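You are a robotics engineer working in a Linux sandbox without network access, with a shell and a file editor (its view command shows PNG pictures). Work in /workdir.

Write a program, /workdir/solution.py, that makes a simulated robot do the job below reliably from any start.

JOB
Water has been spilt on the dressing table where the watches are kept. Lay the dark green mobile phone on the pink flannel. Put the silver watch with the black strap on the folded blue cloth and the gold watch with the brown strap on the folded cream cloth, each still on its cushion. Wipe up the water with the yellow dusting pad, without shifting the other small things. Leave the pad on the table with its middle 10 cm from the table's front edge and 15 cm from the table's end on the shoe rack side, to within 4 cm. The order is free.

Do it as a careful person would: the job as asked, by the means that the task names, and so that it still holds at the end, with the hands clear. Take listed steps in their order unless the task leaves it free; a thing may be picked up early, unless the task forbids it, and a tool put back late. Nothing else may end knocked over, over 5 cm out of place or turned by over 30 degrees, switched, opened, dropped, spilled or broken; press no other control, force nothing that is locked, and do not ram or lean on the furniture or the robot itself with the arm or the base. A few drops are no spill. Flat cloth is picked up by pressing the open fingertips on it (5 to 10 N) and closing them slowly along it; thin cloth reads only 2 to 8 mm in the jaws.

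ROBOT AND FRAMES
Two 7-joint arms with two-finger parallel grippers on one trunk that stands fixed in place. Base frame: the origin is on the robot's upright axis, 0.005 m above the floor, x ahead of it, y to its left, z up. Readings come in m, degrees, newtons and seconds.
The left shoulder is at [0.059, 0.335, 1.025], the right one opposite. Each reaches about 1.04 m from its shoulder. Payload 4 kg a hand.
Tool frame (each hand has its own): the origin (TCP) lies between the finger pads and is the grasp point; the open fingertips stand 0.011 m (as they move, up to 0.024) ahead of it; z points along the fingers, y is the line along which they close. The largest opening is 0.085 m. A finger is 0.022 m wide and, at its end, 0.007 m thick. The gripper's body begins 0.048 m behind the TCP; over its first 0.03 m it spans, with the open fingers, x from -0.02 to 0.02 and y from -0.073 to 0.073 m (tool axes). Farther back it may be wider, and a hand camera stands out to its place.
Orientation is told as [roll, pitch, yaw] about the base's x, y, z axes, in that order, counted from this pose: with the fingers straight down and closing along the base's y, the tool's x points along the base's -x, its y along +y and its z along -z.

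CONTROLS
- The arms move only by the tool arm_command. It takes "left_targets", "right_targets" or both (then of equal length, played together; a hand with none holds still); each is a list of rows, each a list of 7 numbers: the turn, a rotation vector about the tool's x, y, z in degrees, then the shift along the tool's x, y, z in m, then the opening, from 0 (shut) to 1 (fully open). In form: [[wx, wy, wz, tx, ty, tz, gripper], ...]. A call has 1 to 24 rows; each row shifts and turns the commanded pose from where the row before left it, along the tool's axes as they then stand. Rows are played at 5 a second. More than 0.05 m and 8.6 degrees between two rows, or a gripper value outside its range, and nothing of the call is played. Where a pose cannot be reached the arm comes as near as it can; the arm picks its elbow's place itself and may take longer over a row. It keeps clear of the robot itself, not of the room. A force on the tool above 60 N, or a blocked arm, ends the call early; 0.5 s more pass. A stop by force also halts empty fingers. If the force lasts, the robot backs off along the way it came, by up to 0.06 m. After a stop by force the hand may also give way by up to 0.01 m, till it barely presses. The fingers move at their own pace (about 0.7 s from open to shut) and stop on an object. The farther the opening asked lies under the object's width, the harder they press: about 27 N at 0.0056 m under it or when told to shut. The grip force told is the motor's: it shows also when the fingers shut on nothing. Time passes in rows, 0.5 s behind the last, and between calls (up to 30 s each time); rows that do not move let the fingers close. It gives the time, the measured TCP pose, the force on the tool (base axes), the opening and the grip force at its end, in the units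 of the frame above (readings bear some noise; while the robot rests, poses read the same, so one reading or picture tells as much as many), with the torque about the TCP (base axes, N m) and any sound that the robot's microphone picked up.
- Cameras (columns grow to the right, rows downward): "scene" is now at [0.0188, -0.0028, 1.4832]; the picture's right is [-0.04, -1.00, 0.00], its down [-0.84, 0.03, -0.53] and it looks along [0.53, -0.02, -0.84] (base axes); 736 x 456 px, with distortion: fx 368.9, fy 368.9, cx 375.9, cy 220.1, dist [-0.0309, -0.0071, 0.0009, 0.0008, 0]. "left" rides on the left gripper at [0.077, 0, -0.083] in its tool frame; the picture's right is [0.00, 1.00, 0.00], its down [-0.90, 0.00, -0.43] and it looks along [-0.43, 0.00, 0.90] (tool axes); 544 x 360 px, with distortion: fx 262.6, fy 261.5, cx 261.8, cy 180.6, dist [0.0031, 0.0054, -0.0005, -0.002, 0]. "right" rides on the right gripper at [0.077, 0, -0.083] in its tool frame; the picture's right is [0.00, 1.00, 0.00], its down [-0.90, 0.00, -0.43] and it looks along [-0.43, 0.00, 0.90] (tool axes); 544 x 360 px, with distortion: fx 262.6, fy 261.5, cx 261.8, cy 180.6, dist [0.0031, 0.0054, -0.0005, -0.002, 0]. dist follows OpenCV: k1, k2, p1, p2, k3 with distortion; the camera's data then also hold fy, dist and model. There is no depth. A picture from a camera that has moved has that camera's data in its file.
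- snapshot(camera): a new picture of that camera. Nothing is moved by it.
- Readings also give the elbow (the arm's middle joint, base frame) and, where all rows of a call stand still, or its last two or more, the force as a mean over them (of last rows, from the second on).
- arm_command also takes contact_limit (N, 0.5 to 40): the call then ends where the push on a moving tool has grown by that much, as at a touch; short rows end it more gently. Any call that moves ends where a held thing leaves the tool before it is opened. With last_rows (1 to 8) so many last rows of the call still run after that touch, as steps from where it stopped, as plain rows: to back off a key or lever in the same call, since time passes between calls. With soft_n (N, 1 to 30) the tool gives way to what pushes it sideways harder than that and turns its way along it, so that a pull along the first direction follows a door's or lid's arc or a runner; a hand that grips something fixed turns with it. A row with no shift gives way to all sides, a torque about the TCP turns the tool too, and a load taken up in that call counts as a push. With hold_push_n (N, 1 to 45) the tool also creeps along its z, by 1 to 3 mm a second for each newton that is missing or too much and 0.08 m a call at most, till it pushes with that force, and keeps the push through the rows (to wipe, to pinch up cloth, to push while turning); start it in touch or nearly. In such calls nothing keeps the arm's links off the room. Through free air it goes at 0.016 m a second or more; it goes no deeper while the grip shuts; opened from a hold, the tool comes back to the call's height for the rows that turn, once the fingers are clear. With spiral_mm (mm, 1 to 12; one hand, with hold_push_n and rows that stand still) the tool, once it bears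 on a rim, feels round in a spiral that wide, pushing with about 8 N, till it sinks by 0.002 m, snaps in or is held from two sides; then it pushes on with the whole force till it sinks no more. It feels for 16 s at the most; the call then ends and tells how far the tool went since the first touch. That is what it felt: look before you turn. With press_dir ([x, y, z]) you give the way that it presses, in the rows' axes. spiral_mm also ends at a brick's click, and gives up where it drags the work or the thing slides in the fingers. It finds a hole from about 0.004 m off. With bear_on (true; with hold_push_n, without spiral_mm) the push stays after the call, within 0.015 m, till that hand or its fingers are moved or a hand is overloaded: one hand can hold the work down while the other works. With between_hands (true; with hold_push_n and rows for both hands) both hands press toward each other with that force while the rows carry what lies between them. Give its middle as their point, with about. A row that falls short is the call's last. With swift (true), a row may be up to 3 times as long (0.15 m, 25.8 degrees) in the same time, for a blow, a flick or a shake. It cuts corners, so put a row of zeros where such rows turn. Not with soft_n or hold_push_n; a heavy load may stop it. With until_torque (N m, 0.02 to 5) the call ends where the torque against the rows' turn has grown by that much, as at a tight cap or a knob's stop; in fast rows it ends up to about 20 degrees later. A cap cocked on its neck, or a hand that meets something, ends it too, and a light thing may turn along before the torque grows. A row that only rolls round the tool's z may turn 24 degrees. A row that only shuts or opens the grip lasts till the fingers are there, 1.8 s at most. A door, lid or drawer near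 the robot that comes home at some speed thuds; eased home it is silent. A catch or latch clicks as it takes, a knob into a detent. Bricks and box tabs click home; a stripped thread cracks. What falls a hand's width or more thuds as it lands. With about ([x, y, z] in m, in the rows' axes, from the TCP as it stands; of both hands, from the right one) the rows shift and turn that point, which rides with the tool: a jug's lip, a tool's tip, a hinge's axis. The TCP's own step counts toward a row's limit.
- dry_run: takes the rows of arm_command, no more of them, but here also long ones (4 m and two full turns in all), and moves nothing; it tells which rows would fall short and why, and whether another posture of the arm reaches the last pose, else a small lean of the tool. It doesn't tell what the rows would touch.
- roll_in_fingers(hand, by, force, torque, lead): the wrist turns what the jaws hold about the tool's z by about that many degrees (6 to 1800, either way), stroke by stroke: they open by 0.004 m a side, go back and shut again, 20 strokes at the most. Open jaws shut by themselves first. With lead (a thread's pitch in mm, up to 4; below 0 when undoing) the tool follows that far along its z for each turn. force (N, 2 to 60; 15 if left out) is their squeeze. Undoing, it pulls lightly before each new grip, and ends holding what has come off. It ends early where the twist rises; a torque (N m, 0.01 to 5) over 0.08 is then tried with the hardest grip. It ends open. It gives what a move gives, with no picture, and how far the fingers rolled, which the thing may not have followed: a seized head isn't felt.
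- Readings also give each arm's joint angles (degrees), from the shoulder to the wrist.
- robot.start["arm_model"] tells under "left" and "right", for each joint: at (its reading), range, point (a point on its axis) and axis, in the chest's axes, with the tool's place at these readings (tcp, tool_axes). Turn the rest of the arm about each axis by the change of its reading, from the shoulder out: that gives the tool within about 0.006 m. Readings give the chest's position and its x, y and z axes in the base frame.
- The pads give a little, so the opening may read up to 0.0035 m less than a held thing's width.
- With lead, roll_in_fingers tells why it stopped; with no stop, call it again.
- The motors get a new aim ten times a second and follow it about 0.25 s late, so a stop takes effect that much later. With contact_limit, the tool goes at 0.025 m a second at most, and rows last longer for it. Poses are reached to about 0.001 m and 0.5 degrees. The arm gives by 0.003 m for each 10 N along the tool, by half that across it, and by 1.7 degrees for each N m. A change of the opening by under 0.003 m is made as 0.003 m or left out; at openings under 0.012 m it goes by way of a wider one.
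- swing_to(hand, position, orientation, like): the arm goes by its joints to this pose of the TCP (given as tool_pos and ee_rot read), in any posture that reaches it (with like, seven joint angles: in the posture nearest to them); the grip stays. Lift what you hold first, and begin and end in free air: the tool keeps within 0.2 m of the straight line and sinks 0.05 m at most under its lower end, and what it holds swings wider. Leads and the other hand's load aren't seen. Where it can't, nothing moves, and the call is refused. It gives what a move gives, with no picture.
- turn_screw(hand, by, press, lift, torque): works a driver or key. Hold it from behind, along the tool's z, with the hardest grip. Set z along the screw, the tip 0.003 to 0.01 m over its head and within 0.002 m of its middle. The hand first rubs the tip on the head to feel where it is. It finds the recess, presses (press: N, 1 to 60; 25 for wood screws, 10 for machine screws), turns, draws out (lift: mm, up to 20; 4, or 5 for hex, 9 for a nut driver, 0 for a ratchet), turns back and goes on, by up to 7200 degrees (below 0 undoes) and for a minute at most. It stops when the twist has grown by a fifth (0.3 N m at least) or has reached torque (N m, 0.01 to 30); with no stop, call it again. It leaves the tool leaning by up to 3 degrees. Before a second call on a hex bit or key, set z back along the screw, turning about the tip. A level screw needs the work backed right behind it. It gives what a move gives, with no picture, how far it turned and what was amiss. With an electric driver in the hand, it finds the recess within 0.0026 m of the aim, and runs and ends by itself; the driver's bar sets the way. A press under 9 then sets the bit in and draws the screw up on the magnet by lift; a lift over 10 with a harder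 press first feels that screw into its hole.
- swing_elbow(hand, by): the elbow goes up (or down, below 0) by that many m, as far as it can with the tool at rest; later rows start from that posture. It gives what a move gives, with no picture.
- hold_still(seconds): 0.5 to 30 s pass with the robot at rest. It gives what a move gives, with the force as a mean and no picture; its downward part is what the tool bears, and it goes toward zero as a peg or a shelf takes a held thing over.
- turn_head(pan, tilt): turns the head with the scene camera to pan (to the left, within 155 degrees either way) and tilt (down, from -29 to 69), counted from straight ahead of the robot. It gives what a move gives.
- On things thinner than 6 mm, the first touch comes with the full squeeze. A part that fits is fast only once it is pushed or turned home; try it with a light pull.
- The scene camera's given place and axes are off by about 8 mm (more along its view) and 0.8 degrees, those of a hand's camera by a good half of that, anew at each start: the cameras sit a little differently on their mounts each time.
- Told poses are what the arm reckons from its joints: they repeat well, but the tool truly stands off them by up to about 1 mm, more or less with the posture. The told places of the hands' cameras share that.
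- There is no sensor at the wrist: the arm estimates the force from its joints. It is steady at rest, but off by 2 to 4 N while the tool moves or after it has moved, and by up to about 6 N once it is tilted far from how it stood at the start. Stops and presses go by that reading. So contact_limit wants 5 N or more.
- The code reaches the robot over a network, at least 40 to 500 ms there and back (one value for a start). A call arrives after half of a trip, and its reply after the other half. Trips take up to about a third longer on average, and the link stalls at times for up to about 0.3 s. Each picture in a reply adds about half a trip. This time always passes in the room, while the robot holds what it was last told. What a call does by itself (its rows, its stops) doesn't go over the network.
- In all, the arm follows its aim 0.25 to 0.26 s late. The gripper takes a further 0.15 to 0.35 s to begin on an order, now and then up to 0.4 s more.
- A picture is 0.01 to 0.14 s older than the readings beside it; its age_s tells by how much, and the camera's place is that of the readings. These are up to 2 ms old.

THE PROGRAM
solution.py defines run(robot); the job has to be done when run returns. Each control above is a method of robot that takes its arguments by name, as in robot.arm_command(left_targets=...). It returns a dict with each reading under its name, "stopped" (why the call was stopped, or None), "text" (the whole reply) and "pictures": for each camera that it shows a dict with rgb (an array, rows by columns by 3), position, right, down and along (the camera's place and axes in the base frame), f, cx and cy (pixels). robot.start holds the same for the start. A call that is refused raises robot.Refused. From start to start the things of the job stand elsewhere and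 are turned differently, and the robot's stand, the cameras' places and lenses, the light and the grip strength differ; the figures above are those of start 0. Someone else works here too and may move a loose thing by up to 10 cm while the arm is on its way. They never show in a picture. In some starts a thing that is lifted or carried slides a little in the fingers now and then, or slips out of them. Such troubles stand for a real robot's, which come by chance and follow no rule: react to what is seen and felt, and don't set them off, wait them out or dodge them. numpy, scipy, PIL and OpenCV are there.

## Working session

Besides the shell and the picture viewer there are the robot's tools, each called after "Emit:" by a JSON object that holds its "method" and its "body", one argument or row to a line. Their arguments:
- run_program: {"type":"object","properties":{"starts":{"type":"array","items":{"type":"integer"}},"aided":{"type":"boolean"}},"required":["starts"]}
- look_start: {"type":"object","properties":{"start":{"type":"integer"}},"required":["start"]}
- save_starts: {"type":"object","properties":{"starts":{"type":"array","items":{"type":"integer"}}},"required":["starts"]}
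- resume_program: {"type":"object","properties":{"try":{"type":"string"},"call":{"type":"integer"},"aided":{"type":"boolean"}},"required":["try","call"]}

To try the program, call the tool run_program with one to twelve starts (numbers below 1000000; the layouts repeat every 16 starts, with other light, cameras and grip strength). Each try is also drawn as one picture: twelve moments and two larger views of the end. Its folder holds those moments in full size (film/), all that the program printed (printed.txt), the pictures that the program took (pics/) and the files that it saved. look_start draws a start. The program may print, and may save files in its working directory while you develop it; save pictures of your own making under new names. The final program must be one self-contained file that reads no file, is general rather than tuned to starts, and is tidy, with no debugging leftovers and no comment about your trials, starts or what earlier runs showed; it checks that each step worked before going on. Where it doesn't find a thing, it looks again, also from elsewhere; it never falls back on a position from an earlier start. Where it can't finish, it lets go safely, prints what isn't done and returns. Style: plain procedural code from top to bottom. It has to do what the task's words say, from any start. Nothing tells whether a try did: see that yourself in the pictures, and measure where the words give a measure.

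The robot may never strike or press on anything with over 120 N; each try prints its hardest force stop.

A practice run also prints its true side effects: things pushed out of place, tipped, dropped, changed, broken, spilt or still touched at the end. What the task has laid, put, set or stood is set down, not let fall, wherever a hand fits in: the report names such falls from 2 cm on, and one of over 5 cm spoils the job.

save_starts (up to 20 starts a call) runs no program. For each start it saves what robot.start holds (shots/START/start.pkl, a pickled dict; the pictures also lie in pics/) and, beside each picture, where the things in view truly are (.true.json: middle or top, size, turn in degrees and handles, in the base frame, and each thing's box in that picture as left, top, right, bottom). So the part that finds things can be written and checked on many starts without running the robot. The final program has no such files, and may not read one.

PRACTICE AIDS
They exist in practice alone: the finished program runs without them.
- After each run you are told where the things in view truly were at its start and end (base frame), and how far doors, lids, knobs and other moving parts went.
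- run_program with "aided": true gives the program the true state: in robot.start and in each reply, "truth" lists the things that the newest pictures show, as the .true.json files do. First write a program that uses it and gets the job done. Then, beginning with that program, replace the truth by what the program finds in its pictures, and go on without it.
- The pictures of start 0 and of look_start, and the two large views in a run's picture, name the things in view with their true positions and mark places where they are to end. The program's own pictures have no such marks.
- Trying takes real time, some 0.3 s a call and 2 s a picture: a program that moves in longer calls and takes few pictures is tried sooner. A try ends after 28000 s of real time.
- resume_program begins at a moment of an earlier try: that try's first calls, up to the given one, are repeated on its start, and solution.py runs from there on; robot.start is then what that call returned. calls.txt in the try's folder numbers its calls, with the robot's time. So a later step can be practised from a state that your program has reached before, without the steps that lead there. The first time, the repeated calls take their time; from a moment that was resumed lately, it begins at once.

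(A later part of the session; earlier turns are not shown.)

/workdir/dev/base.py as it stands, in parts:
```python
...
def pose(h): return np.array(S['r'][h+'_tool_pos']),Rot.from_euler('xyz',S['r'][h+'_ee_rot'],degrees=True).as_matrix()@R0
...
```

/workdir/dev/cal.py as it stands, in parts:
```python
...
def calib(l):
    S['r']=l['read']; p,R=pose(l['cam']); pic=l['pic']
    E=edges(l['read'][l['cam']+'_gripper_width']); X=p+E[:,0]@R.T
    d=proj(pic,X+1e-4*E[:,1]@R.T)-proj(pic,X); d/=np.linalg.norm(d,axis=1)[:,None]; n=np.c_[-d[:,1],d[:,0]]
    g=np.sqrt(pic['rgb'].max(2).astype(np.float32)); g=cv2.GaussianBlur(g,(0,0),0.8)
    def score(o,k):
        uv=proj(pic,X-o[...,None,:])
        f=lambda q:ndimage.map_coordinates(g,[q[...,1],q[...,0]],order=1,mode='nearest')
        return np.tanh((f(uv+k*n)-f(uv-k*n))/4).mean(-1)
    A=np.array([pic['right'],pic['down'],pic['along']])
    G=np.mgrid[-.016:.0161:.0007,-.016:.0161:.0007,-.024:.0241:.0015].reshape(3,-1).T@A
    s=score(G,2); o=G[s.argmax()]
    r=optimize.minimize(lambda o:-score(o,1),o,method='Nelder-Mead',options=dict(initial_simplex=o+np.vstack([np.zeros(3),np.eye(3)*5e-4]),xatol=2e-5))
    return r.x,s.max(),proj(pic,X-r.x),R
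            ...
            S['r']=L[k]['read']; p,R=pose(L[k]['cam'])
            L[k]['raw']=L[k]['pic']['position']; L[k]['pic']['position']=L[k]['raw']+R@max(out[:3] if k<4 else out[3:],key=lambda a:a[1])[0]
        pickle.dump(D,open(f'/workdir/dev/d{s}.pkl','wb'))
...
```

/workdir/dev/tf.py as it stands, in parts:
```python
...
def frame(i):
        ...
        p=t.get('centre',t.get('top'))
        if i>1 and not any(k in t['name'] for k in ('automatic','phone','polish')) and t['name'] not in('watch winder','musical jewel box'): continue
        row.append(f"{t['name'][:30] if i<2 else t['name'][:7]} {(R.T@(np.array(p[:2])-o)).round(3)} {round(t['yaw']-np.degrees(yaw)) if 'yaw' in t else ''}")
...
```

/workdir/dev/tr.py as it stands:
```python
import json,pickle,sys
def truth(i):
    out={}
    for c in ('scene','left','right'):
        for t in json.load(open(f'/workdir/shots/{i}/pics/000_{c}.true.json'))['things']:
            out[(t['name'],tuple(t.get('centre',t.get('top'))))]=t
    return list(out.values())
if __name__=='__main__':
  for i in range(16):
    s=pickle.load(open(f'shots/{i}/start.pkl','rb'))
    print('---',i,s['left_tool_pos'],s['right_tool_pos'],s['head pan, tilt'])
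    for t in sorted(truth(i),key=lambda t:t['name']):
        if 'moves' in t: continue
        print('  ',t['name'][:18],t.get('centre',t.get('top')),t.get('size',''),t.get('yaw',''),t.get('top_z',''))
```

View /workdir/dev/m.png

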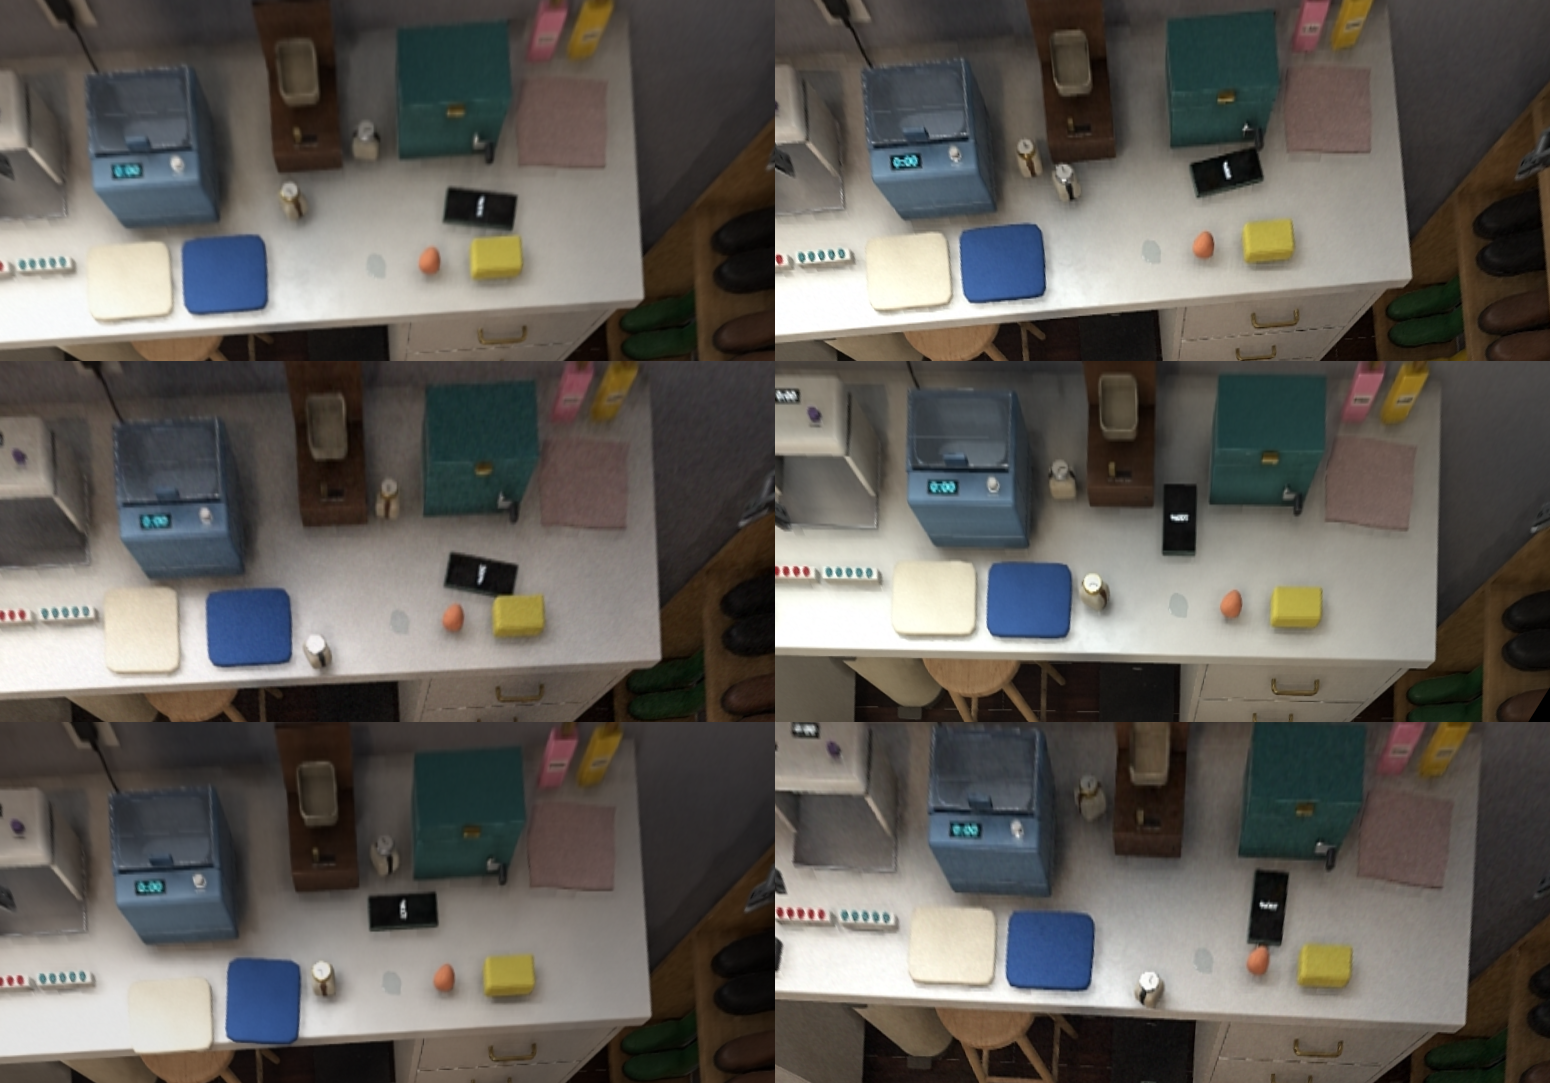

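```bash
cd /workdir && cat > dev/p1.py <<'E'
"""Moves a phone and two watches to safety and wipes up the water on the dressing table.

A thing's place is [x, y, z of its foot, yaw]. A hand's pose is [x, y, z, roll, lean, heading]:
with all angles zero the fingers point down and the hand's camera is on the side away from the
robot; a positive lean points the fingers toward the heading and raises the camera.
Shapes are lists of boxes (x0, x1, y0, y1, z0, z1) in their owner's frame. Metres and degrees.
"""
import itertools

import cv2
import numpy as np
from scipy import ndimage, optimize
from scipy.sparse.csgraph import dijkstra
from scipy.spatial.transform import Rotation

WATCH = [(-.023, .023, -.026, .026, 0, .030), (-.017, .017, -.017, .017, .030, .039)]
CLOTH = [(-.071, .071, -.081, .081, 0, .012)]
SHAPES = {
    "jewel box": [(-.065, .065, -.095, .095, 0, .093)],
    "watch winder": [(-.085, .085, -.065, .065, 0, .043), (.073, .085, -.065, .065, 0, .125),
                     (-.037, .045, -.035, .035, .040, .112)],
    "cleaner": [(-.102, .102, -.098, .098, 0, .095)],
    "sponge": [(-.019, .019, -.021, .021, 0, .036)],
    "pad": [(-.030, .030, -.045, .045, 0, .030)],
    "phone": [(-.034, .034, -.070, .070, 0, .009)],
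    "blue cloth": CLOTH,
    "cream cloth": CLOTH,
    "flannel": [(-.084, .084, -.084, .084, 0, .006)],
    "gold watch": WATCH,
    "silver watch": WATCH,
}
# Cranks, clasps, switches and handles: kept clear of, but not of their owner's colour.
FITTINGS = {
    "jewel box": [(-.120, -.065, -.077, -.040, .027, .046), (-.077, -.065, -.016, .016, .070, .092)],
    "watch winder": [(-.072, -.052, -.022, .022, .040, .056)],
    "cleaner": [(-.082, -.035, -.072, .022, .090, .110)],
}
WATCHES = ("gold watch", "silver watch")
MATS = {"gold watch": "cream cloth", "silver watch": "blue cloth", "phone": "flannel"}
PAD_SPOT = (0.10, 0.15)           # from the table's front edge and from its shoe rack end
WORK_DEPTH, WORK_LENGTH = 0.45, 1.25
USUAL_TABLE_HEIGHT = 0.76         # only to aim the first looks; the top is then felt for

OPEN = 0.085
FINGERS_DOWN = np.diag([-1.0, 1.0, -1.0])
CAMERA_ON_HAND = np.array([0.077, 0.0, -0.083])
CAMERA_LEAN = 25.5                # at this lean the hand's camera looks straight down
SHOULDERS = {"left": np.array([0.059, 0.335, 1.025]), "right": np.array([0.059, -0.335, 1.025])}
PARKED = {"left": np.array([0.45, 0.48, 1.08, 0, 25, 0]),
          "right": np.array([0.45, -0.48, 1.08, 0, 25, 0])}
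WRIST_TO_TCP, WRIST_REACH = 0.3095, 0.722
SAFE_HEIGHT = 0.16                # a TCP this far over the table clears all that stands on it


# ---------------------------------------------------------------- geometry

def unit(angle):
    return np.stack([np.cos(np.radians(angle)), np.sin(np.radians(angle))], -1)


def bearing(vector):
    return np.degrees(np.arctan2(vector[..., 1], vector[..., 0]))


def wrapped(angle, period=360):
    return (angle + period / 2) % period - period / 2


def tool_axes(pose):
    turn = Rotation.from_euler("xyz", pose[..., 3:] + [0, 0, 180], degrees=True)
    return turn.as_matrix() @ FINGERS_DOWN


def upright_axes(yaw):
    return Rotation.from_rotvec(np.multiply.outer(yaw, [0, 0, 1.0]), degrees=True).as_matrix()


def raised(pose, height):
    return pose + [0, 0, height, 0, 0, 0]


def from_table(job, depth, length):
    """Base x, y of the point that far from the table's front edge and from its shoe rack end."""
    table = job["table"]
    return table[:2] + np.stack([depth, length], -1) @ upright_axes(table[3])[:2, :2].T


def to_table(job, points):
    table = job["table"]
    return (points[..., :2] - table[:2]) @ upright_axes(table[3])[:2, :2]


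def on_table(job, points, margin=0.0):
    local = to_table(job, points)
    return ((local > margin) & (local < [WORK_DEPTH, WORK_LENGTH])).all(-1)


def height_of(name):
    return max(box[5] for box in SHAPES[name])


def tip_reach(width):
    """How far the fingertips stand ahead of the TCP at this opening."""
    return np.sqrt(0.057 ** 2 - (width / 2 - 0.0062) ** 2) - 0.033


def finger_shape(width):
    tip, inner = tip_reach(width), width / 2
    finger = [(-.011, .011, inner, inner + .008, tip - .008, tip),
              (-.011, .011, inner, inner + .014, tip - .038, tip - .008),
              (-.019, .019, inner, inner + .033, tip - .062, tip - .039)]
    return finger + [(x0, x1, -y1, -y0, z0, z1) for x0, x1, y0, y1, z0, z1 in finger]


def hand_shape(width):
    links = 0.0635 + 0.1 * width
    return finger_shape(width) + [
        (-.021, .021, -links, links, -.095, -.048), (-.038, .038, -.036, .036, -.300, -.090),
        (-.056, .000, -.019, .019, -.120, -.078), (.030, .101, -.016, .016, -.125, -.080),
        (.000, .085, -.046, .046, -.170, -.140)]


def gaps(shape, origins, axes, obstacles):
    """For each pose of a shape, its least distance to the obstacles, a list of (box, place)."""
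    own = np.reshape(shape, (-1, 3, 2))
    boxes = np.reshape([box for box, _ in obstacles], (-1, 3, 2))
    places = np.array([place for _, place in obstacles])
    theirs = upright_axes(places[:, 3]).transpose(0, 2, 1)
    centres = places[:, :3] + np.einsum("mi,mij->mj", boxes.mean(2), theirs)
    mine, theirs = np.broadcast_arrays(axes.transpose(0, 2, 1)[:, None], theirs[None])
    crossed = np.cross(mine[:, :, :, None], theirs[:, :, None]).reshape(*mine.shape[:2], 9, 3)
    normals = np.concatenate([mine, theirs, crossed + 1e-9], 2)
    normals /= np.linalg.norm(normals, axis=3, keepdims=True)
    in_mine, in_theirs = normals @ mine.swapaxes(2, 3), normals @ theirs.swapaxes(2, 3)
    apart = abs(normals @ (origins[:, None] - centres)[..., None] + in_mine @ own.mean(2).T)
    apart -= abs(in_mine) @ np.ptp(own, axis=2).T / 2
    apart -= abs(in_theirs) @ np.ptp(boxes, axis=2)[..., None] / 2
    return apart.max(2).min((1, 2))


def obstacles_but(job, *names):
    """The boxes of all known things but these, and the table's back strip with bottles and sill."""
    found = [((WORK_DEPTH + 0.005, 0.7, -0.3, 2.2, 0, 0.6), job["table"])]
    for name, place in job["places"].items():
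        if name not in names:
            found += [(box, place) for box in SHAPES[name] + FITTINGS.get(name, [])]
    return found


def depth_inside(job, name, point):
    """How far inside a thing's footprint a point lies; below zero outside it."""
    place, box = job["places"][name], SHAPES[name][0]
    local = (point[:2] - place[:2]) @ upright_axes(place[3])[:2, :2]
    return min(box[1] - abs(local[0]), box[3] - abs(local[1]))


def mats_under(job, point):
    return [mat for mat in MATS.values()
            if mat in job["places"] and depth_inside(job, mat, point) > 0]


def level_at(job, point):
    return job["table"][2] + max(map(height_of, mats_under(job, point)), default=0.0)


# ---------------------------------------------------------------- pictures

def project(view, points):
    offset = points - view["position"]
    depth = np.maximum(offset @ view["along"], 0.01)
    x = np.clip(offset @ view["right"] / depth, -1.4, 1.4)
    y = np.clip(offset @ view["down"] / depth, -1.4, 1.4)
    k1, k2, p1, p2, k3 = view["dist"]
    r2 = x * x + y * y
    scale = 1 + r2 * (k1 + r2 * (k2 + r2 * k3))
    column = view["f"] * (x * scale + 2 * p1 * x * y + p2 * (r2 + 2 * x * x)) + view["cx"]
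    row = view["fy"] * (y * scale + 2 * p2 * x * y + p1 * (r2 + 2 * y * y)) + view["cy"]
    return np.stack([column, row], -1)


def sample(image, pixels):
    return ndimage.map_coordinates(image, [pixels[..., 1], pixels[..., 0]], np.float32, order=1)


def outline(view, shape, origin, axes, grow=0.0):
    """The part of the picture that a shape covers, from 0 to 1."""
    mask = np.zeros(view["rgb"].shape[:2], np.uint8)
    for box in np.reshape(shape, (-1, 3, 2)) + [-grow, grow]:
        corners = project(view, np.array(list(itertools.product(*box))) @ axes.T + origin)
        hull = cv2.convexHull(np.round(corners * 16).astype(np.int32))
        cv2.fillConvexPoly(mask, hull, 255, cv2.LINE_AA, 4)
    return mask.astype(np.float32) / 255


def uncovered(job, view, names, grow=0.003):
    """The part of the picture that neither the fingers nor these things cover."""
    mask = view["clear"].copy()
    for name, place in job["places"].items():
        if name in names:
            shape = SHAPES[name] + FITTINGS.get(name, [])
            mask *= 1 - outline(view, shape, place[:3], upright_axes(place[3]), grow)
    return mask


def level_grid(centre, half_sizes, z, cell, yaw=0.0):
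    along, across = (np.arange(-half, half, cell) for half in half_sizes)
    local = np.stack(np.meshgrid(along, across, [0.0], indexing="ij"), -1)[:, :, 0]
    return local @ upright_axes(yaw).T + [centre[0], centre[1], z]


def table_grid(job, height, cell):
    middle = from_table(job, WORK_DEPTH / 2, WORK_LENGTH / 2)
    half_sizes = (WORK_DEPTH / 2 + 0.07, WORK_LENGTH / 2 + 0.04)
    return level_grid(middle, half_sizes, job["table"][2] + height, cell, job["table"][3])


def ramp(values, low, high):
    return np.clip((values - low) / (high - low), 0, 1)


def add_colours(job, view):
    """Adds redness and blueness against the table's white, and brightness against its level."""
    rgb = cv2.GaussianBlur(view["rgb"].astype(np.float32), (0, 0), 0.8) + 4
    red, blue = np.log(rgb[..., 0] / rgb[..., 1]), np.log(rgb[..., 2] / rgb[..., 1])
    grid = table_grid(job, 0, 0.006)
    pixels = project(view, grid[on_table(job, grid)])
    pixels = pixels[sample(view["clear"], pixels) > 0.9]
    reds, blues, lights = (sample(image, pixels) for image in (red, blue, rgb.max(2)))
    plain = (abs(reds) < 0.17) & (abs(blues) < 0.17)
    level = np.percentile(lights[plain], 60) if plain.any() else rgb.mean()
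    plain &= (lights > 0.8 * level) & (lights < 250)
    if view["camera"] not in job["whites"] and plain.any():
        job["whites"][view["camera"]] = np.median(reds[plain]), np.median(blues[plain])
    white = job["whites"].get(view["camera"], (0, 0))
    view.update(red=red - white[0], blue=blue - white[1], light=rgb.max(2) / level)


def likeness(job, view, name):
    """How much each pixel has the colour of the named thing, from 0 to 1."""
    red, blue, light = view["red"], view["blue"], view["light"]
    if name == "phone":
        size = int(0.085 * view["f"] / (view["position"][2] - job["table"][2]))
        around = ndimage.grey_closing(np.maximum(light, 0.6 * (1 - view["clear"])), size)
        signs = [(light / around, .62, .42), (light, .6, .5), (red, .25, .17), (blue, .35, .25)]
    else:
        signs = {
            "jewel box": [(red, -.2, -.35), (blue, .22, .15)],
            "watch winder": [(red, .16, .26), (blue, -.08, -.16), (light, .8, .6)],
            "cleaner": [(blue, .05, .11), (blue, .43, .35), (blue + .45 * red, 0, .04)],
            "sponge": [(red, .15, .27), (blue, -.05, -.13), (blue + red, -.1, 0), (light, .5, .65)],
            "pad": [(blue, -.3, -.5), (red, .22, .15)],
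            "blue cloth": [(blue, .32, .42)],
            "cream cloth": [(red + blue, -.015, -.06), (red, -.06, -.02), (blue, -.35, -.25)],
            "flannel": [(red + blue, .04, .1), (red, .06, .12), (blue, -.18, -.12)],
        }[name]
    return np.min([ramp(*sign) for sign in signs], 0)


def polish(loss, guess, steps):
    simplex = np.vstack([np.zeros(len(steps)), np.eye(len(steps))])
    options = {"initial_simplex": simplex, "xatol": 0.03, "fatol": np.inf, "maxfev": 250}
    fit = optimize.minimize(lambda move: loss(guess + move * steps), simplex[0],
                            method="Nelder-Mead", options=options)
    return guess + fit.x * steps


def camera_offset(view):
    """Where a hand's camera truly sits, from the edges of its own finger pads; and how sure."""
    tip, axes = tip_reach(view["width"]), tool_axes(view["pose"])
    points, ahead = [], []
    for side in (1, -1):
        face, back = side * view["width"] / 2, side * (view["width"] / 2 + 0.0013)
        for start, end in np.array([[(.011, back, tip - .030), (.011, back, tip - .003)],
                                    [(.007, face, tip), (-.007, face, tip)],
                                    [(-.011, face, tip - .004), (-.011, face, tip - .025)]]):
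            points += list(np.linspace(start, end, 6))
            ahead += list(np.linspace(start, end, 6) + side * 0.01 * (end - start))
    points, ahead = np.array([points, ahead]) @ axes.T + view["pose"][:3]
    outward = unit(bearing(project(view, ahead) - project(view, points)) + 90)
    grey = cv2.GaussianBlur(np.sqrt(view["rgb"].max(2).astype(np.float32)), (0, 0), 0.8)

    def contrast(offset, reach):
        pixels = project(view, points - (offset @ axes.T)[..., None, :])
        step = sample(grey, pixels + reach * outward) - sample(grey, pixels - reach * outward)
        return np.tanh(step / 4).mean(-1)

    offsets = np.mgrid[-.02:.02:.0012, -.015:.015:.001, -.022:.022:.0014].reshape(3, -1).T
    scores = contrast(offsets, 2)
    best = polish(lambda offset: -contrast(offset, 1), offsets[scores.argmax()], np.full(3, 0.0005))
    return best, scores.max()


def find_table(job, views, reach, turn):
    """Refits the table's front edge and shoe rack end within this reach and turn of the estimate."""
    table = job["table"]
    shifts = np.arange(-reach, reach, 0.001)

    def edge(start, along, inward, length):
        line = start + np.linspace(0.02, length, 80)[:, None] * along
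        points = line + shifts[:, None, None] * inward
        total = np.zeros(len(shifts))
        for view in views:
            inside, outside = (project(view, np.insert(points + side * inward, 2, table[2], -1))
                               for side in (0.004, -0.004))
            step = np.log((sample(view["light"], inside) + .1) / (sample(view["light"], outside) + .1))
            seen = sample(view["clear"], inside) * sample(view["clear"], outside)
            total += (np.tanh(2 * step) * seen).sum(1)
        total = ndimage.gaussian_filter1d(total, 2)
        return total.max(), start + shifts[total.argmax()] * inward

    middle = from_table(job, 0.0, 0.55)
    yaws = table[3] + np.linspace(-turn, turn, 41)
    fronts = [edge(middle - 0.55 * unit(yaw + 90), unit(yaw + 90), unit(yaw), 1.1) for yaw in yaws]
    best = np.argmax([strength for strength, _ in fronts])
    strength, corner = edge(fronts[best][1], unit(yaws[best]), unit(yaws[best] + 90), 0.35)
    if min(strength, fronts[best][0]) < 8:
        return False
    job["table"] = np.array([*corner, table[2], yaws[best]])
    return True


def find_thing(job, views, name):
    """The place where the thing's outline best covers its colour in these views, or None."""
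    taller = [other for other in job["places"] if other != name and
              (height_of(other) > height_of(name) or MATS.get(other) == name)]
    if name == "phone":
        taller = [other for other in taller if other not in MATS.values()]
    seen = [uncovered(job, view, [] if name in FITTINGS else taller) for view in views]
    like = [likeness(job, view, name) for view in views]
    if name != "phone":
        seen = [np.maximum(s, view["clear"] * (l > 0.9)) for s, l, view in zip(seen, like, views)]
    evidence = [(2 * l - 1) * s for l, s in zip(like, seen)]

    cell, box = 0.004, SHAPES[name][0]
    grid = table_grid(job, 0.8 * box[5], cell)
    plan = sum(sample(e, project(view, grid)) for e, view in zip(evidence, views))
    patch = np.mgrid[-40:41, -40:41].transpose(1, 2, 0) * cell
    yaws = [0] if name in FITTINGS or name == "sponge" else range(-90, 90, 10)
    scores = []
    for yaw in yaws:
        inside = (abs(patch @ unit(yaw)) < box[1]) & (abs(patch @ unit(yaw + 90)) < box[3])
        scores.append(cv2.filter2D(plan, -1, inside / inside.sum(), borderType=cv2.BORDER_CONSTANT))
    scores = np.where(on_table(job, grid, -0.01), scores, -np.inf)
    turn, row, column = np.unravel_index(scores.argmax(), scores.shape)
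    guess = np.array([*grid[row, column, :2], job["table"][3] + yaws[turn]])
    foot = job["table"][2] if name in MATS.values() else level_at(job, guess)

    def covered(spot, images):
        axes = upright_axes(spot[2])
        return sum(np.vdot(outline(view, SHAPES[name], [spot[0], spot[1], foot], axes), image)
                   for view, image in zip(views, images))

    for step in (0.008, 0.002):
        steps = np.array([step, step, 0 if len(yaws) == 1 else 700 * step])
        guess = polish(lambda spot: -covered(spot, evidence), guess, steps)
    top = level_grid(guess, (box[1], box[3]), foot + box[5], cell, guess[2])
    visible = np.max([sample(s, project(view, top)) for s, view in zip(seen, views)], 0).mean()
    match = covered(guess, evidence) / (covered(guess, seen) + 1)
    job["dbg"] = (visible, match)  # DEV
    if visible < 0.35 or match < (-0.2 if name in FITTINGS or name == "sponge" else 0.35):
        return None
    return np.array([guess[0], guess[1], foot, guess[2]])


def dial_scores(job, view, grid, cell):
    """How much each point of a level grid looks like the middle of a white dial with dark hands."""
    pixels = project(view, grid)
    shade = sample(cv2.GaussianBlur(np.log(view["rgb"][..., 2] + np.float32(8)), (0, 0), 0.6), pixels)
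    seen = sample(uncovered(job, view, FITTINGS, -0.004), pixels)

    def ring(image, radius):
        size = image.shape[::-1]
        return np.array([cv2.warpAffine(image, np.array([[1, 0, dx], [0, 1, dy]]), size)
                         for dx, dy in unit(np.arange(0, 360, 20)) * radius / cell])

    face = ring(shade, 0.0125)
    white = np.median(face, 0)
    rim = np.minimum(ring(shade, 0.0168), ring(shade, 0.0185))
    score = np.tanh((face - rim) / 0.25).mean(0) - 3 * abs(face - white).mean(0)
    score -= 1.5 * abs(np.median(ring(shade, 0.007), 0) - white)
    score -= 0.5 * ramp(white - ndimage.minimum_filter(shade, 3), 0.15, 0.03)
    return ndimage.gaussian_filter(np.where(ring(seen, 0.015).mean(0) > 0.85, score, -1), 0.7)


def read_watch(job, view, spot):
    """The watch whose dial is near this spot: its score, how golden it is, and its place."""
    foot = level_at(job, spot)
    top, eye = foot + height_of("gold watch"), view["position"]
    spot = eye + (spot - eye) * (top - eye[2]) / (spot[2] - eye[2])
    grid = level_grid(spot, (0.028, 0.028), top, 0.0005)
    scores = dial_scores(job, view, grid, 0.0005)
    middle = grid[scores > scores.max() - 0.05].mean(0)
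    angles = np.arange(0, 360, 2)

    def circle(radius, drop):
        return project(view, middle + np.insert(radius * unit(angles), 2, -drop, -1))

    band = np.array([circle(0.0225, 0.013), circle(0.024, 0.017), circle(0.025, 0.021)])
    shade = np.log(sample(view["rgb"][..., 1], band) + 8).mean(0)
    shade = ndimage.gaussian_filter1d(shade, 4, mode="wrap")
    strap = (np.roll(shade, 13) + np.roll(shade, -13)) / 2 - shade
    facing = unit(angles) @ (eye - middle)[:2] / (eye[2] - top)
    strap *= ramp(facing, -0.35, -0.1) * ndimage.minimum_filter1d(
        sample(view["clear"], band[1]), 35, mode="wrap")
    along = angles[(strap[:90] + strap[90:]).argmax()]
    case = circle(0.0165, 0.001)
    golden = np.median(sample(view["red"] - view["blue"], case))
    return scores.max(), golden, np.array([middle[0], middle[1], foot, along - 90.0])


def find_watches(job, views):
    """The places of the watches that these views show, by name."""
    grid = table_grid(job, height_of("gold watch") + 0.004, 0.0015)
    sightings = []
    for view in views:
        scores = dial_scores(job, view, grid, 0.0015)
        peaks = (scores == ndimage.maximum_filter(scores, 21)) & (scores > 0.2)
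        for spot in grid[peaks & on_table(job, grid, -0.01)]:
            score, golden, place = read_watch(job, view, spot)
            slant = np.linalg.norm((view["position"] - spot)[:2]) / (view["position"] - spot)[2]
            job.setdefault("dbgw", []).append((score, golden, place, slant))  # DEV
            if score > 0.42:
                sightings.append((score - 0.5 * slant, WATCHES[int(golden < 0.33)], place))
    found = {}
    for _, name, place in sorted(sightings, key=lambda sighting: -sighting[0]):
        if all(np.linalg.norm((place - other)[:2]) > 0.03 for other in found.values()):
            found.setdefault(name, place)
    return found
E
cat > dev/t1.py <<'E'
import pickle,sys,numpy as np,cv2,time,collections
sys.path.insert(0,'/workdir/dev')
from p1 import *
from tr import truth
from tf import frame
def mkview(job,l):
    v=dict(l['pic']); v['position']=l.get('raw',v['position']); c=v['camera']=l['cam']
    v['clear']=np.ones(v['rgb'].shape[:2],np.float32)
    if c!='scene':
        r=l['read']; e=r[c+'_ee_rot']; v['pose']=np.array([*r[c+'_tool_pos'],e[0],e[1],wrapped(e[2]-180)]); v['width']=r[c+'_gripper_width']
        if c not in job['off']: job['off'][c]=camera_offset(v)[0]
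        A=tool_axes(v['pose']); v['position']=v['position']+A@job['off'][c]
        v['clear']-=outline(v,finger_shape(v['width']),v['pose'][:3],A,0.002)
    add_colours(job,v); return v
E=collections.defaultdict(list)
for s in (16,17,18,24,25,30):
    D=pickle.load(open(f'/workdir/dev/d{s}.pkl','rb')); L=D['log']; t0=time.time()
    job=dict(table=np.array([0.5,-0.55,0.76,0.]),places={},whites={},off={})
    o,yaw,R=frame(s%16); T=truth(s%16)
    sc=mkview(job,L[0]); ok=find_table(job,[sc],0.2,20); E['table scene'].append(np.r_[(job['table'][:2]-o)*1000,job['table'][3]-np.degrees(yaw),ok])
    job['table'][2]=D['z']+0.0005
    V=[None]+[mkview(job,l) for l in L[1:]]; SV=[V[1],V[4],V[5]]
    ok=find_table(job,SV,0.05,3); E['table hand'].append(np.r_[(job['table'][:2]-o)*1000,job['table'][3]-np.degrees(yaw),ok])
    g=lambda n:[(np.array(t['centre'][:2]),t.get('yaw',np.degrees(yaw))) for t in T if t['name'].endswith(n)]
    cl=sorted(g('polishing cloth'),key=lambda a:a[0][1]); y=np.degrees(yaw)
    tr={'jewel box':(o+R@[.355,.35],y),'watch winder':(o+R@[.365,.62],y),'cleaner':(o+R@[.291,.9],y),'sponge':g('sponge')[0],'pad':g('pad')[0],'phone':g('phone')[0],'blue cloth':cl[0],'cream cloth':cl[1],'flannel':g('flannel')[0]}
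    for n,vs,tag in [(n,SV,'') for n in tr]+[('phone',[V[2]],' close'),('pad',[V[3]],' close')]+[(n,[sc],' scene') for n in ('phone','cream cloth','flannel','sponge','pad')]:
        p=find_thing(job,vs,n)
        if p is None: print(s,n,tag,'missing',job['dbg']); continue
        if not tag: job['places'][n]=p
        E[n+tag].append(np.r_[(p[:2]-tr[n][0])*1000,wrapped(p[3]-tr[n][1],180 if n!='flannel' else 90),job['dbg']])
    W=g('cushion'); out=[]
    for k in (1,4,5,6,7):
        job['dbgw']=[]; find_watches(job,[V[k]])
        for scr,gold,p,sl in job['dbgw']:
            w=min(W,key=lambda w:np.linalg.norm(w[0]-p[:2])); e=(p[:2]-w[0])*1000
            if np.linalg.norm(e)<15: E['watch '+('gold' if gold>.33 else 'silver')+(' close' if sl<.15 else '')].append(np.r_[e,wrapped(p[3]-w[1],180),scr,gold])
            else: out.append((k,round(float(scr),2),to_table(job,p).round(2).tolist()))
    print(s,round(time.time()-t0,1),list(find_watches(job,SV)),'false',out)
for n,a in E.items():
    a=np.array(a); print(f'{n:18s}',len(a),' | '.join(f'{c.min():.2f} {c.mean():.2f} {c.max():.2f}' for c in a.T))
E
python3 dev/t1.py
```

```text
16 sponge  missing (np.float32(0.09937405), np.float32(-0.03017961))
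16 cream cloth  missing (np.float32(0.3117187), np.float32(0.90274066))
16 cream cloth  scene missing (np.float32(0.3058857), np.float32(0.9643628))
16 3.4 ['silver watch'] false []
17 sponge  missing (np.float32(0.31968713), np.float32(-0.16847588))
17 cream cloth  scene missing (np.float32(1.0), np.float32(0.31065154))
17 3.5 ['gold watch', 'silver watch'] false []
18 sponge  missing (np.float32(0.30688536), np.float32(-0.013255584))
18 3.4 ['silver watch'] false []
24 sponge  missing (np.float32(0.07947626), np.float32(-0.010918139))
24 cream cloth  scene missing (np.float32(0.3130397), np.float32(0.9730278))
24 3.5 ['silver watch'] false []
25 cream cloth  scene missing (np.float32(0.31107557), np.float32(0.94926965))
25 3.1 ['silver watch'] false []
30 sponge  missing (np.float32(0.08230837), np.float32(-0.21016607))
30 cream cloth  scene missing (np.float32(0.9988072), np.float32(0.32775626))
30 3.3 ['silver watch', 'gold watch'] false []
table scene        6 -51.22 -15.05 0.31 | -50.04 -29.00 -8.89 | -0.59 -0.07 0.63 | 1.00 1.00 1.00
table hand         6 -18.88 -14.09 -11.66 | -21.25 -17.86 -11.81 | -0.67 -0.17 0.35 | 1.00 1.00 1.00
jewel box          6 7.61 9.50 11.35 | -2.93 -0.47 2.17 | -0.67 -0.17 0.35 | 0.75 0.79 0.83 | 0.83 0.87 0.91
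watch winder       6 7.06 10.28 12.55 | -0.10 2.67 4.47 | -0.67 -0.17 0.35 | 0.78 0.85 0.91 | 0.19 0.23 0.27
cleaner            6 -0.11 2.40 4.76 | -1.65 0.47 2.23 | -0.67 -0.17 0.35 | 0.95 0.98 1.00 | 0.65 0.71 0.77
pad                6 -1.45 -0.16 2.04 | -2.35 -0.11 2.55 | -0.94 -0.28 0.54 | 1.00 1.00 1.00 | 0.83 0.86 0.89
phone              6 -0.68 0.69 2.44 | -4.68 -0.59 4.15 | -0.98 0.23 2.78 | 0.90 0.98 1.00 | 0.59 0.70 0.76
blue cloth         6 -2.02 1.89 3.93 | -1.03 1.24 4.16 | -1.35 -0.40 0.29 | 1.00 1.00 1.00 | 0.86 0.87 0.90
flannel            6 -0.91 0.31 2.29 | -1.20 0.71 3.60 | -6.11 -5.60 -4.98 | 1.00 1.00 1.00 | 0.91 0.93 0.95
phone close        6 -1.62 1.16 2.20 | -4.22 -1.69 0.90 | -0.52 0.04 0.99 | 0.87 0.98 1.00 | 0.79 0.82 0.86
pad close          6 -0.62 0.43 1.40 | -0.13 1.03 2.82 | -0.18 0.08 0.69 | 0.99 1.00 1.00 | 0.97 0.98 0.98
phone scene        6 -14.14 22.12 110.76 | -19.99 142.63 919.32 | -2.79 1.36 10.65 | 0.91 0.98 1.00 | 0.52 0.63 0.84
flannel scene      6 -16.07 7.50 27.09 | -22.56 -8.94 9.10 | -6.77 -5.75 -4.55 | 1.00 1.00 1.00 | 0.86 0.90 0.94
sponge scene       6 -8.45 11.38 23.98 | -13.47 -4.19 15.31 | -0.67 -0.17 0.35 | 1.00 1.00 1.00 | -0.04 0.00 0.05
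pad scene          6 -14.35 4.71 19.69 | -19.12 -7.27 10.35 | -3.86 -1.40 0.95 | 1.00 1.00 1.00 | 0.65 0.71 0.77
watch silver       19 -2.72 0.31 3.40 | -4.27 0.63 4.70 | -4.00 3.74 76.00 | 0.72 0.89 0.96 | -0.01 0.12 0.32
watch silver close 6 0.26 0.92 1.95 | -0.75 0.29 1.36 | -1.00 0.50 1.00 | 0.87 0.92 0.99 | 0.02 0.05 0.07
watch gold close   5 -0.84 0.36 1.48 | -0.33 0.73 1.58 | -1.00 0.40 3.00 | 0.92 0.95 0.97 | 0.37 0.52 0.60
cream cloth        5 319.59 342.42 360.91 | -385.04 -356.07 -305.58 | -89.72 35.35 89.79 | 0.35 0.37 0.39 | 0.89 0.91 0.92
watch gold         7 -3.71 -0.31 1.94 | -3.58 -0.23 1.30 | -1.00 -0.14 1.00 | 0.90 0.93 0.95 | 0.41 0.51 0.74
cream cloth scene  1 12.28 12.28 12.28 | 18.79 18.79 18.79 | 1.14 1.14 1.14 | 1.00 1.00 1.00 | 0.60 0.60 0.60
sponge             1 3.42 3.42 3.42 | 6.88 6.88 6.88 | -0.29 -0.29 -0.29 | 0.40 0.40 0.40 | 0.04 0.04 0.04
```

```bash
cd /workdir && python3 - <<'E'
s=open('dev/p1.py').read()
s=s.replace('''    if name != "phone":
        seen = [np.maximum(s, view["clear"] * (l > 0.9)) for s, l, view in zip(seen, like, views)]
''','')
s=s.replace('''    like = [likeness(job, view, name) for view in views]
    evidence = [(2 * l - 1) * s for l, s in zip(like, seen)]''','''    evidence = [(2 * likeness(job, view, name) - 1) * mask for view, mask in zip(views, seen)]''')
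s=s.replace("WORK_DEPTH, WORK_LENGTH = 0.45, 1.25","WORK_DEPTH, WORK_LENGTH = 0.465, 1.25")
s=s.replace('''    case = circle(0.0165, 0.001)
    golden = np.median(sample(view["red"] - view["blue"], case))
''','''    warmth = view["red"] - view["blue"]
    case = np.median(sample(warmth, circle(0.0165, 0.001)))
    end = max(along // 2, along // 2 + 90, key=lambda index: strap[index])
    golden = (case + np.median(sample(warmth, band[:, end]))) / 2
    job["dbgc"] = (case, np.median(sample(warmth, band[:, end])), strap[end])  # DEV
''').replace("golden < 0.33","golden < 0.25").replace("append((score, golden, place, slant))","append((score, golden, place, slant, job['dbgc']))")
open('dev/p1.py','w').write(s)
s=open('dev/t1.py').read()
s=s.replace("+[(n,[sc],' scene') for n in ('phone','cream cloth','flannel','sponge','pad')]","")
s=s.replace("W=g('cushion');","W=[(np.array(t['centre'][:2]),t['yaw']) for t in L[0]['truth'] if 'cushion' in t['name']];")
s=s.replace("for scr,gold,p,sl in","for scr,gold,p,sl,dc in").replace("'gold' if gold>.33 else 'silver'","'gold' if w is W[1] else 'silver'").replace("np.r_[e,wrapped(p[3]-w[1],180),scr,gold]","np.r_[wrapped(p[3]-w[1],180),scr,gold,dc]")
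open('dev/t1.py','w').write(s)
E
python3 dev/t1.py | grep -E "watch|cream"
```

```text
16 cream cloth  missing (np.float32(0.28410047), np.float32(0.20498121))
16 3.2 ['gold watch', 'silver watch'] false []
17 3.1 ['gold watch', 'silver watch'] false []
18 cream cloth  missing (np.float32(0.3362129), np.float32(0.35627744))
18 3.0 ['gold watch', 'silver watch'] false []
24 cream cloth  missing (np.float32(0.34475517), np.float32(0.36759034))
24 3.0 ['gold watch', 'silver watch'] false []
25 3.0 ['gold watch', 'silver watch'] false []
30 3.0 ['silver watch', 'gold watch'] false []
watch winder       6 7.33 10.33 12.55 | -0.10 2.67 4.36 | -0.67 -0.17 0.35 | 0.78 0.85 0.91 | 0.19 0.23 0.27
watch silver       13 -4.00 5.31 76.00 | 0.72 0.87 0.96 | -0.02 0.04 0.14 | -0.01 0.04 0.10 | -0.06 0.04 0.19 | 0.14 0.87 1.13
watch gold         13 -2.00 0.08 3.00 | 0.90 0.93 0.96 | 0.28 0.44 0.68 | 0.25 0.41 0.74 | 0.32 0.47 0.70 | 0.57 0.67 0.80
watch silver close 6 -1.00 0.50 1.00 | 0.87 0.92 0.99 | -0.01 0.02 0.06 | 0.02 0.05 0.07 | -0.06 0.00 0.06 | 0.98 1.08 1.26
watch gold close   5 -1.00 0.40 3.00 | 0.92 0.95 0.97 | 0.35 0.48 0.56 | 0.37 0.52 0.60 | 0.33 0.44 0.53 | 0.70 0.74 0.80
cream cloth        3 -0.06 2.26 5.33 | -1.37 0.32 3.17 | -0.64 0.49 1.57 | 0.38 0.45 0.50 | 0.41 0.47 0.51
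```

```bash
cd /workdir && sed -i 's/golden < 0.25/golden < 0.21/' dev/p1.py && cat > dev/p2.py <<'E'


# ---------------------------------------------------------------- planning

def stretch(hand, poses):
    """The distance from the shoulder to the wrist."""
    wrists = poses[..., :3] - WRIST_TO_TCP * tool_axes(poses)[..., 2]
    return np.linalg.norm(wrists - SHOULDERS[hand], axis=-1)


def posed(point, angles, ahead):
    """The poses that have this point on the tool's axis, that far ahead of the TCP."""
    poses = np.concatenate([np.zeros_like(angles), angles], -1).astype(float)
    poses[..., :3] = point - np.asarray(ahead)[..., None] * tool_axes(poses)[..., 2]
    return poses


def hand_gaps(poses, width, obstacles):
    return gaps(hand_shape(width), poses[:, :3], tool_axes(poses), obstacles)


def crowding(gap):
    """The cost of coming this near to other things."""
    return np.where(gap < 0.003, np.inf, 12 * np.maximum(0, 1 - gap / 0.02) ** 2)


def grasp_options(job, name):
    """Ways to take a thing: hand angles, grip point, its lead on the TCP, openings and cost."""
    place = job["places"][name]
    if name in WATCHES:
        ways = itertools.product(range(4), range(-30, 31, 6), (0, -6, 6, -12, 12),
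                                 range(0, 61, 5), (0.010, 0.004), (0.0,))
    elif name == "phone":
        ways = itertools.product((0, 2), (0,), (0,), range(0, 41, 4), (0.0,), (0, -0.012, 0.012))
    else:
        ways = itertools.product((0, 2), (0,), (0,), (0, 10, 20, 30), (0.010,), (0.0,))
    for side, skew, roll, lean, depth, shift in ways:
        heading = wrapped(place[3] + 90 * (side + 1) + skew + roll * np.sin(np.radians(lean)))
        width = 2 * SHAPES[name][0][3 if side % 2 else 1]
        opening = min(OPEN, width + (0.024 if skew or roll else 0.02))
        dip = depth * np.cos(np.radians(lean)) + 0.011 * np.sin(np.radians(lean))
        height = dip + 0.001 if name == "phone" else 0.019
        if abs(heading) <= 135 and height - dip - width / 2 * np.radians(abs(roll)) > 0.0005:
            point = place[:3] + [*shift * unit(place[3] + 90), height]
            cost = ((skew / 15) ** 2 + (roll / 8) ** 2 + ((lean - 10 * (name != "pad")) / 30) ** 2
                    + (heading / 130) ** 2 + 0.5 * (side % 2) + (depth == 0.004) + 80 * abs(shift))
            yield (roll, lean, heading, *point, tip_reach(width) - depth, width, opening, cost)


def plan_release(job, hand, name, grasp, spot):
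    """The cheapest pose in which the held thing stands with its middle on this spot, or None."""
    headings = np.arange(-135.0, 136, 5)
    places = np.tile([spot[0], spot[1], level_at(job, spot), 0], (len(headings), 1))
    places[:, 3] = headings + grasp["twist"]
    poses = holding_poses(grasp, places)
    outward = bearing(spot[:2] - SHOULDERS[hand][:2])
    cost = crowding(carry_gaps(job, name, grasp, places, mats_under(job, spot)))
    cost += abs(headings - grasp["pose"][5]) / 200 + ((headings - outward) / 150) ** 2
    if name == "phone" and "flannel" in mats_under(job, spot):
        cost += abs(wrapped(places[:, 3] - job["places"]["flannel"][3], 90)) / 10
    cost[stretch(hand, raised(poses, 0.04)) > WRIST_REACH] = np.inf
    return places[cost.argmin()] if cost.min() < np.inf else None


def holding_poses(grasp, places):
    """The hand's poses when the thing that it holds is at these places."""
    poses = np.zeros(places.shape[:-1] + (6,)) + grasp["pose"]
    poses[..., :3] = places[..., :3] + upright_axes(places[..., 3]) @ grasp["offset"]
    poses[..., 5] = places[..., 3] - grasp["twist"]
    return poses


def carry_gaps(job, name, grasp, places, ignored=()):
    obstacles = obstacles_but(job, name, *ignored)
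    return np.minimum(hand_gaps(holding_poses(grasp, places), grasp["opening"], obstacles),
                      gaps(SHAPES[name], places[:, :3], upright_axes(places[:, 3]), obstacles))


def make_grasp(pose, place, width, opening):
    return {"pose": pose, "width": width, "opening": opening, "twist": place[3] - pose[5],
            "offset": (pose[:3] - place[:3]) @ upright_axes(place[3])}


def plan_grasps(job, hand, name):
    """The grasps that this hand reaches without touching anything else, best first."""
    place = job["places"][name]
    options = np.array(list(grasp_options(job, name)))
    poses = posed(options[:, 3:6], options[:, :3], options[:, 6])
    widths, openings, costs = options[:, 7:].T
    costs[stretch(hand, raised(poses, 0.04)) > WRIST_REACH] = np.inf
    obstacles = obstacles_but(job, name, *mats_under(job, place))
    for width, opening in set(zip(widths, openings)):
        chosen = (widths == width) & (openings == opening) & (costs < np.inf)
        if chosen.any():
            costs[chosen] += crowding(hand_gaps(poses[chosen], opening, obstacles))
    return [dict(make_grasp(poses[i], place, widths[i], openings[i]), cost=costs[i])
            for i in np.argsort(costs)[:60] if costs[i] < np.inf]


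def plan_route(job, hand, name, grasp, start, goal):
    """Places to carry the thing through: round the other things, low and over the table."""
    rng = np.random.default_rng(0)
    count, floor = 260, job["table"][2]
    low, high = np.minimum(start, goal), np.maximum(start, goal)
    nodes = rng.uniform(low - [.12, .08, 0, 15], high + [.12, .08, 0, 15], (count, 4))
    nodes[::3, 3], nodes[1::6, 3] = start[3], goal[3]
    nodes[:, 2] = floor + rng.choice([0.028, 0.028, 0.028, 0.04, 0.07], count)
    above = [[end[0], end[1], floor + lift, end[3]] for end in (start, goal) for lift in (.07, .14)]
    nodes = np.vstack([above, nodes])

    def strain(places):
        cost = 1 + crowding(carry_gaps(job, name, grasp, places) + 0.002)
        cost += 40 * np.maximum(0, places[:, 2] - floor - 0.03) + 5 * ~on_table(job, places, 0.04)
        return np.where(stretch(hand, holding_poses(grasp, places)) > WRIST_REACH + 0.004, np.inf, cost)

    nodes = np.vstack([start, goal, nodes[strain(nodes) < 9]])
    lengths = np.linalg.norm((nodes[:, None] - nodes) * [1, 1, 1, 0.0012], axis=2)
    weights, checked = lengths + 0.02, set()
    while True:
        distances, before = dijkstra(weights, indices=0, return_predecessors=True)
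        if distances[1] == np.inf:
            return None
        path = [1]
        while path[0] != 0:
            path.insert(0, before[path[0]])
        fresh = set(zip(path, path[1:])) - checked
        if not fresh:
            return nodes[path]
        for a, b in fresh:
            steps = np.linspace(nodes[a], nodes[b], int(lengths[a, b] / 0.012) + 2)
            weights[a, b] = weights[b, a] = lengths[a, b] * strain(steps).mean() + 0.02
            checked |= {(a, b), (b, a)}
E
cat > dev/t2.py <<'E'
import sys,time
sys.path.insert(0,'/workdir/dev')
exec(open('/workdir/dev/p1.py').read()+open('/workdir/dev/p2.py').read())
from tr import truth
from tf import frame
np.set_printoptions(suppress=True,linewidth=200)
def mkjob(s):
    o,yaw,R=frame(s%16); T=truth(s%16); y=np.degrees(yaw); z=0.76
    g=lambda n:[np.array([*t['centre'][:2],z,t.get('yaw',y)]) for t in T if t['name'].endswith(n)]
    cl=sorted(g('polishing cloth'),key=lambda a:a[1]); W=g('cushion'); f=lambda u,v:np.array([*(o+R@[u,v]),z,y])
    return dict(table=f(-.015,-.02),places={'jewel box':f(.355,.35),'watch winder':f(.365,.62),'cleaner':f(.291,.9),'sponge':g('sponge')[0],'pad':g('pad')[0],'phone':g('phone')[0],'blue cloth':cl[0],'cream cloth':cl[1],'flannel':g('flannel')[0],'silver watch':W[0],'gold watch':W[1]})
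if __name__=='__main__':
  for s in range(16):
    job=mkjob(s)
    for n,h in (('gold watch','left'),('silver watch','left'),('phone','right')):
        t0=time.time(); G=plan_grasps(job,h,n); t1=time.time(); rel=None
        for gr in G:
            rel=plan_release(job,h,n,gr,job['places'][MATS[n]])
            if rel is not None: break
        if rel is None: print(s,n,'NONE',len(G)); continue
        gp=hand_gaps(gr['pose'][None],gr['opening'],obstacles_but(job,n))[0]
        rt=plan_route(job,h,n,gr,job['places'][n]+[0,0,.025,0],rel+[0,0,.02,0]) if len(sys.argv)>1 else None
        if gr['cost']>1.5 or len(sys.argv)>1: print(s,n[:5],gr['pose'][3:].round(),'skew',round(wrapped(gr['twist'],90)),'cost %.1f gap %.3f'%(gr['cost'],gp),'t %.1f %.1f'%(t1-t0,time.time()-t1),None if rt is None else (len(rt),round(rt[:,2].max()-.76,3).item()))
        job['places'][n]=rel
E
python3 dev/t2.py
```

```text
0 silve [-12.  10. -82.] skew -16 cost 4.1 gap 0.020 t 0.1 0.0 None
0 phone [ 0. 32. 82.] skew 0 cost 10.2 gap 0.003 t 0.0 0.0 None
1 phone NONE 0
2 gold  [-12.  20. -79.] skew -20 cost 9.9 gap 0.010 t 0.1 0.0 None
2 phone [   0.   12. -101.] skew 0 cost 4.4 gap 0.010 t 0.0 0.0 None
3 phone [  0.  28. -90.] skew 0 cost 4.4 gap 0.009 t 0.0 0.0 None
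4 phone [  0.  20. -77.] skew 0 cost 1.8 gap 0.016 t 0.0 0.0 None
5 phone [  0.  12. -55.] skew 0 cost 2.5 gap 0.013 t 0.0 0.0 None
6 phone NONE 0
7 phone NONE 0
8 silve [12. 15. 66.] skew 27 cost 7.2 gap 0.015 t 0.1 0.0 None
9 silve [-12.  25. -68.] skew 5 cost 11.1 gap 0.005 t 0.1 0.0 None
9 phone NONE 0
11 phone [ 0. 12. 79.] skew 0 cost 2.2 gap 0.012 t 0.0 0.0 None
12 silve [ 0. 45.  3.] skew 0 cost 3.1 gap 0.013 t 0.2 0.0 None
12 phone NONE 0
13 phone [   0.   12. -100.] skew 0 cost 8.9 gap 0.003 t 0.0 0.0 None
14 gold watch NONE 0
15 silve [ 6. 15. 57.] skew 4 cost 2.2 gap 0.015 t 0.2 0.0 None
15 phone [ 0. 40. 47.] skew 0 cost 6.3 gap 0.008 t 0.0 0.0 None
```

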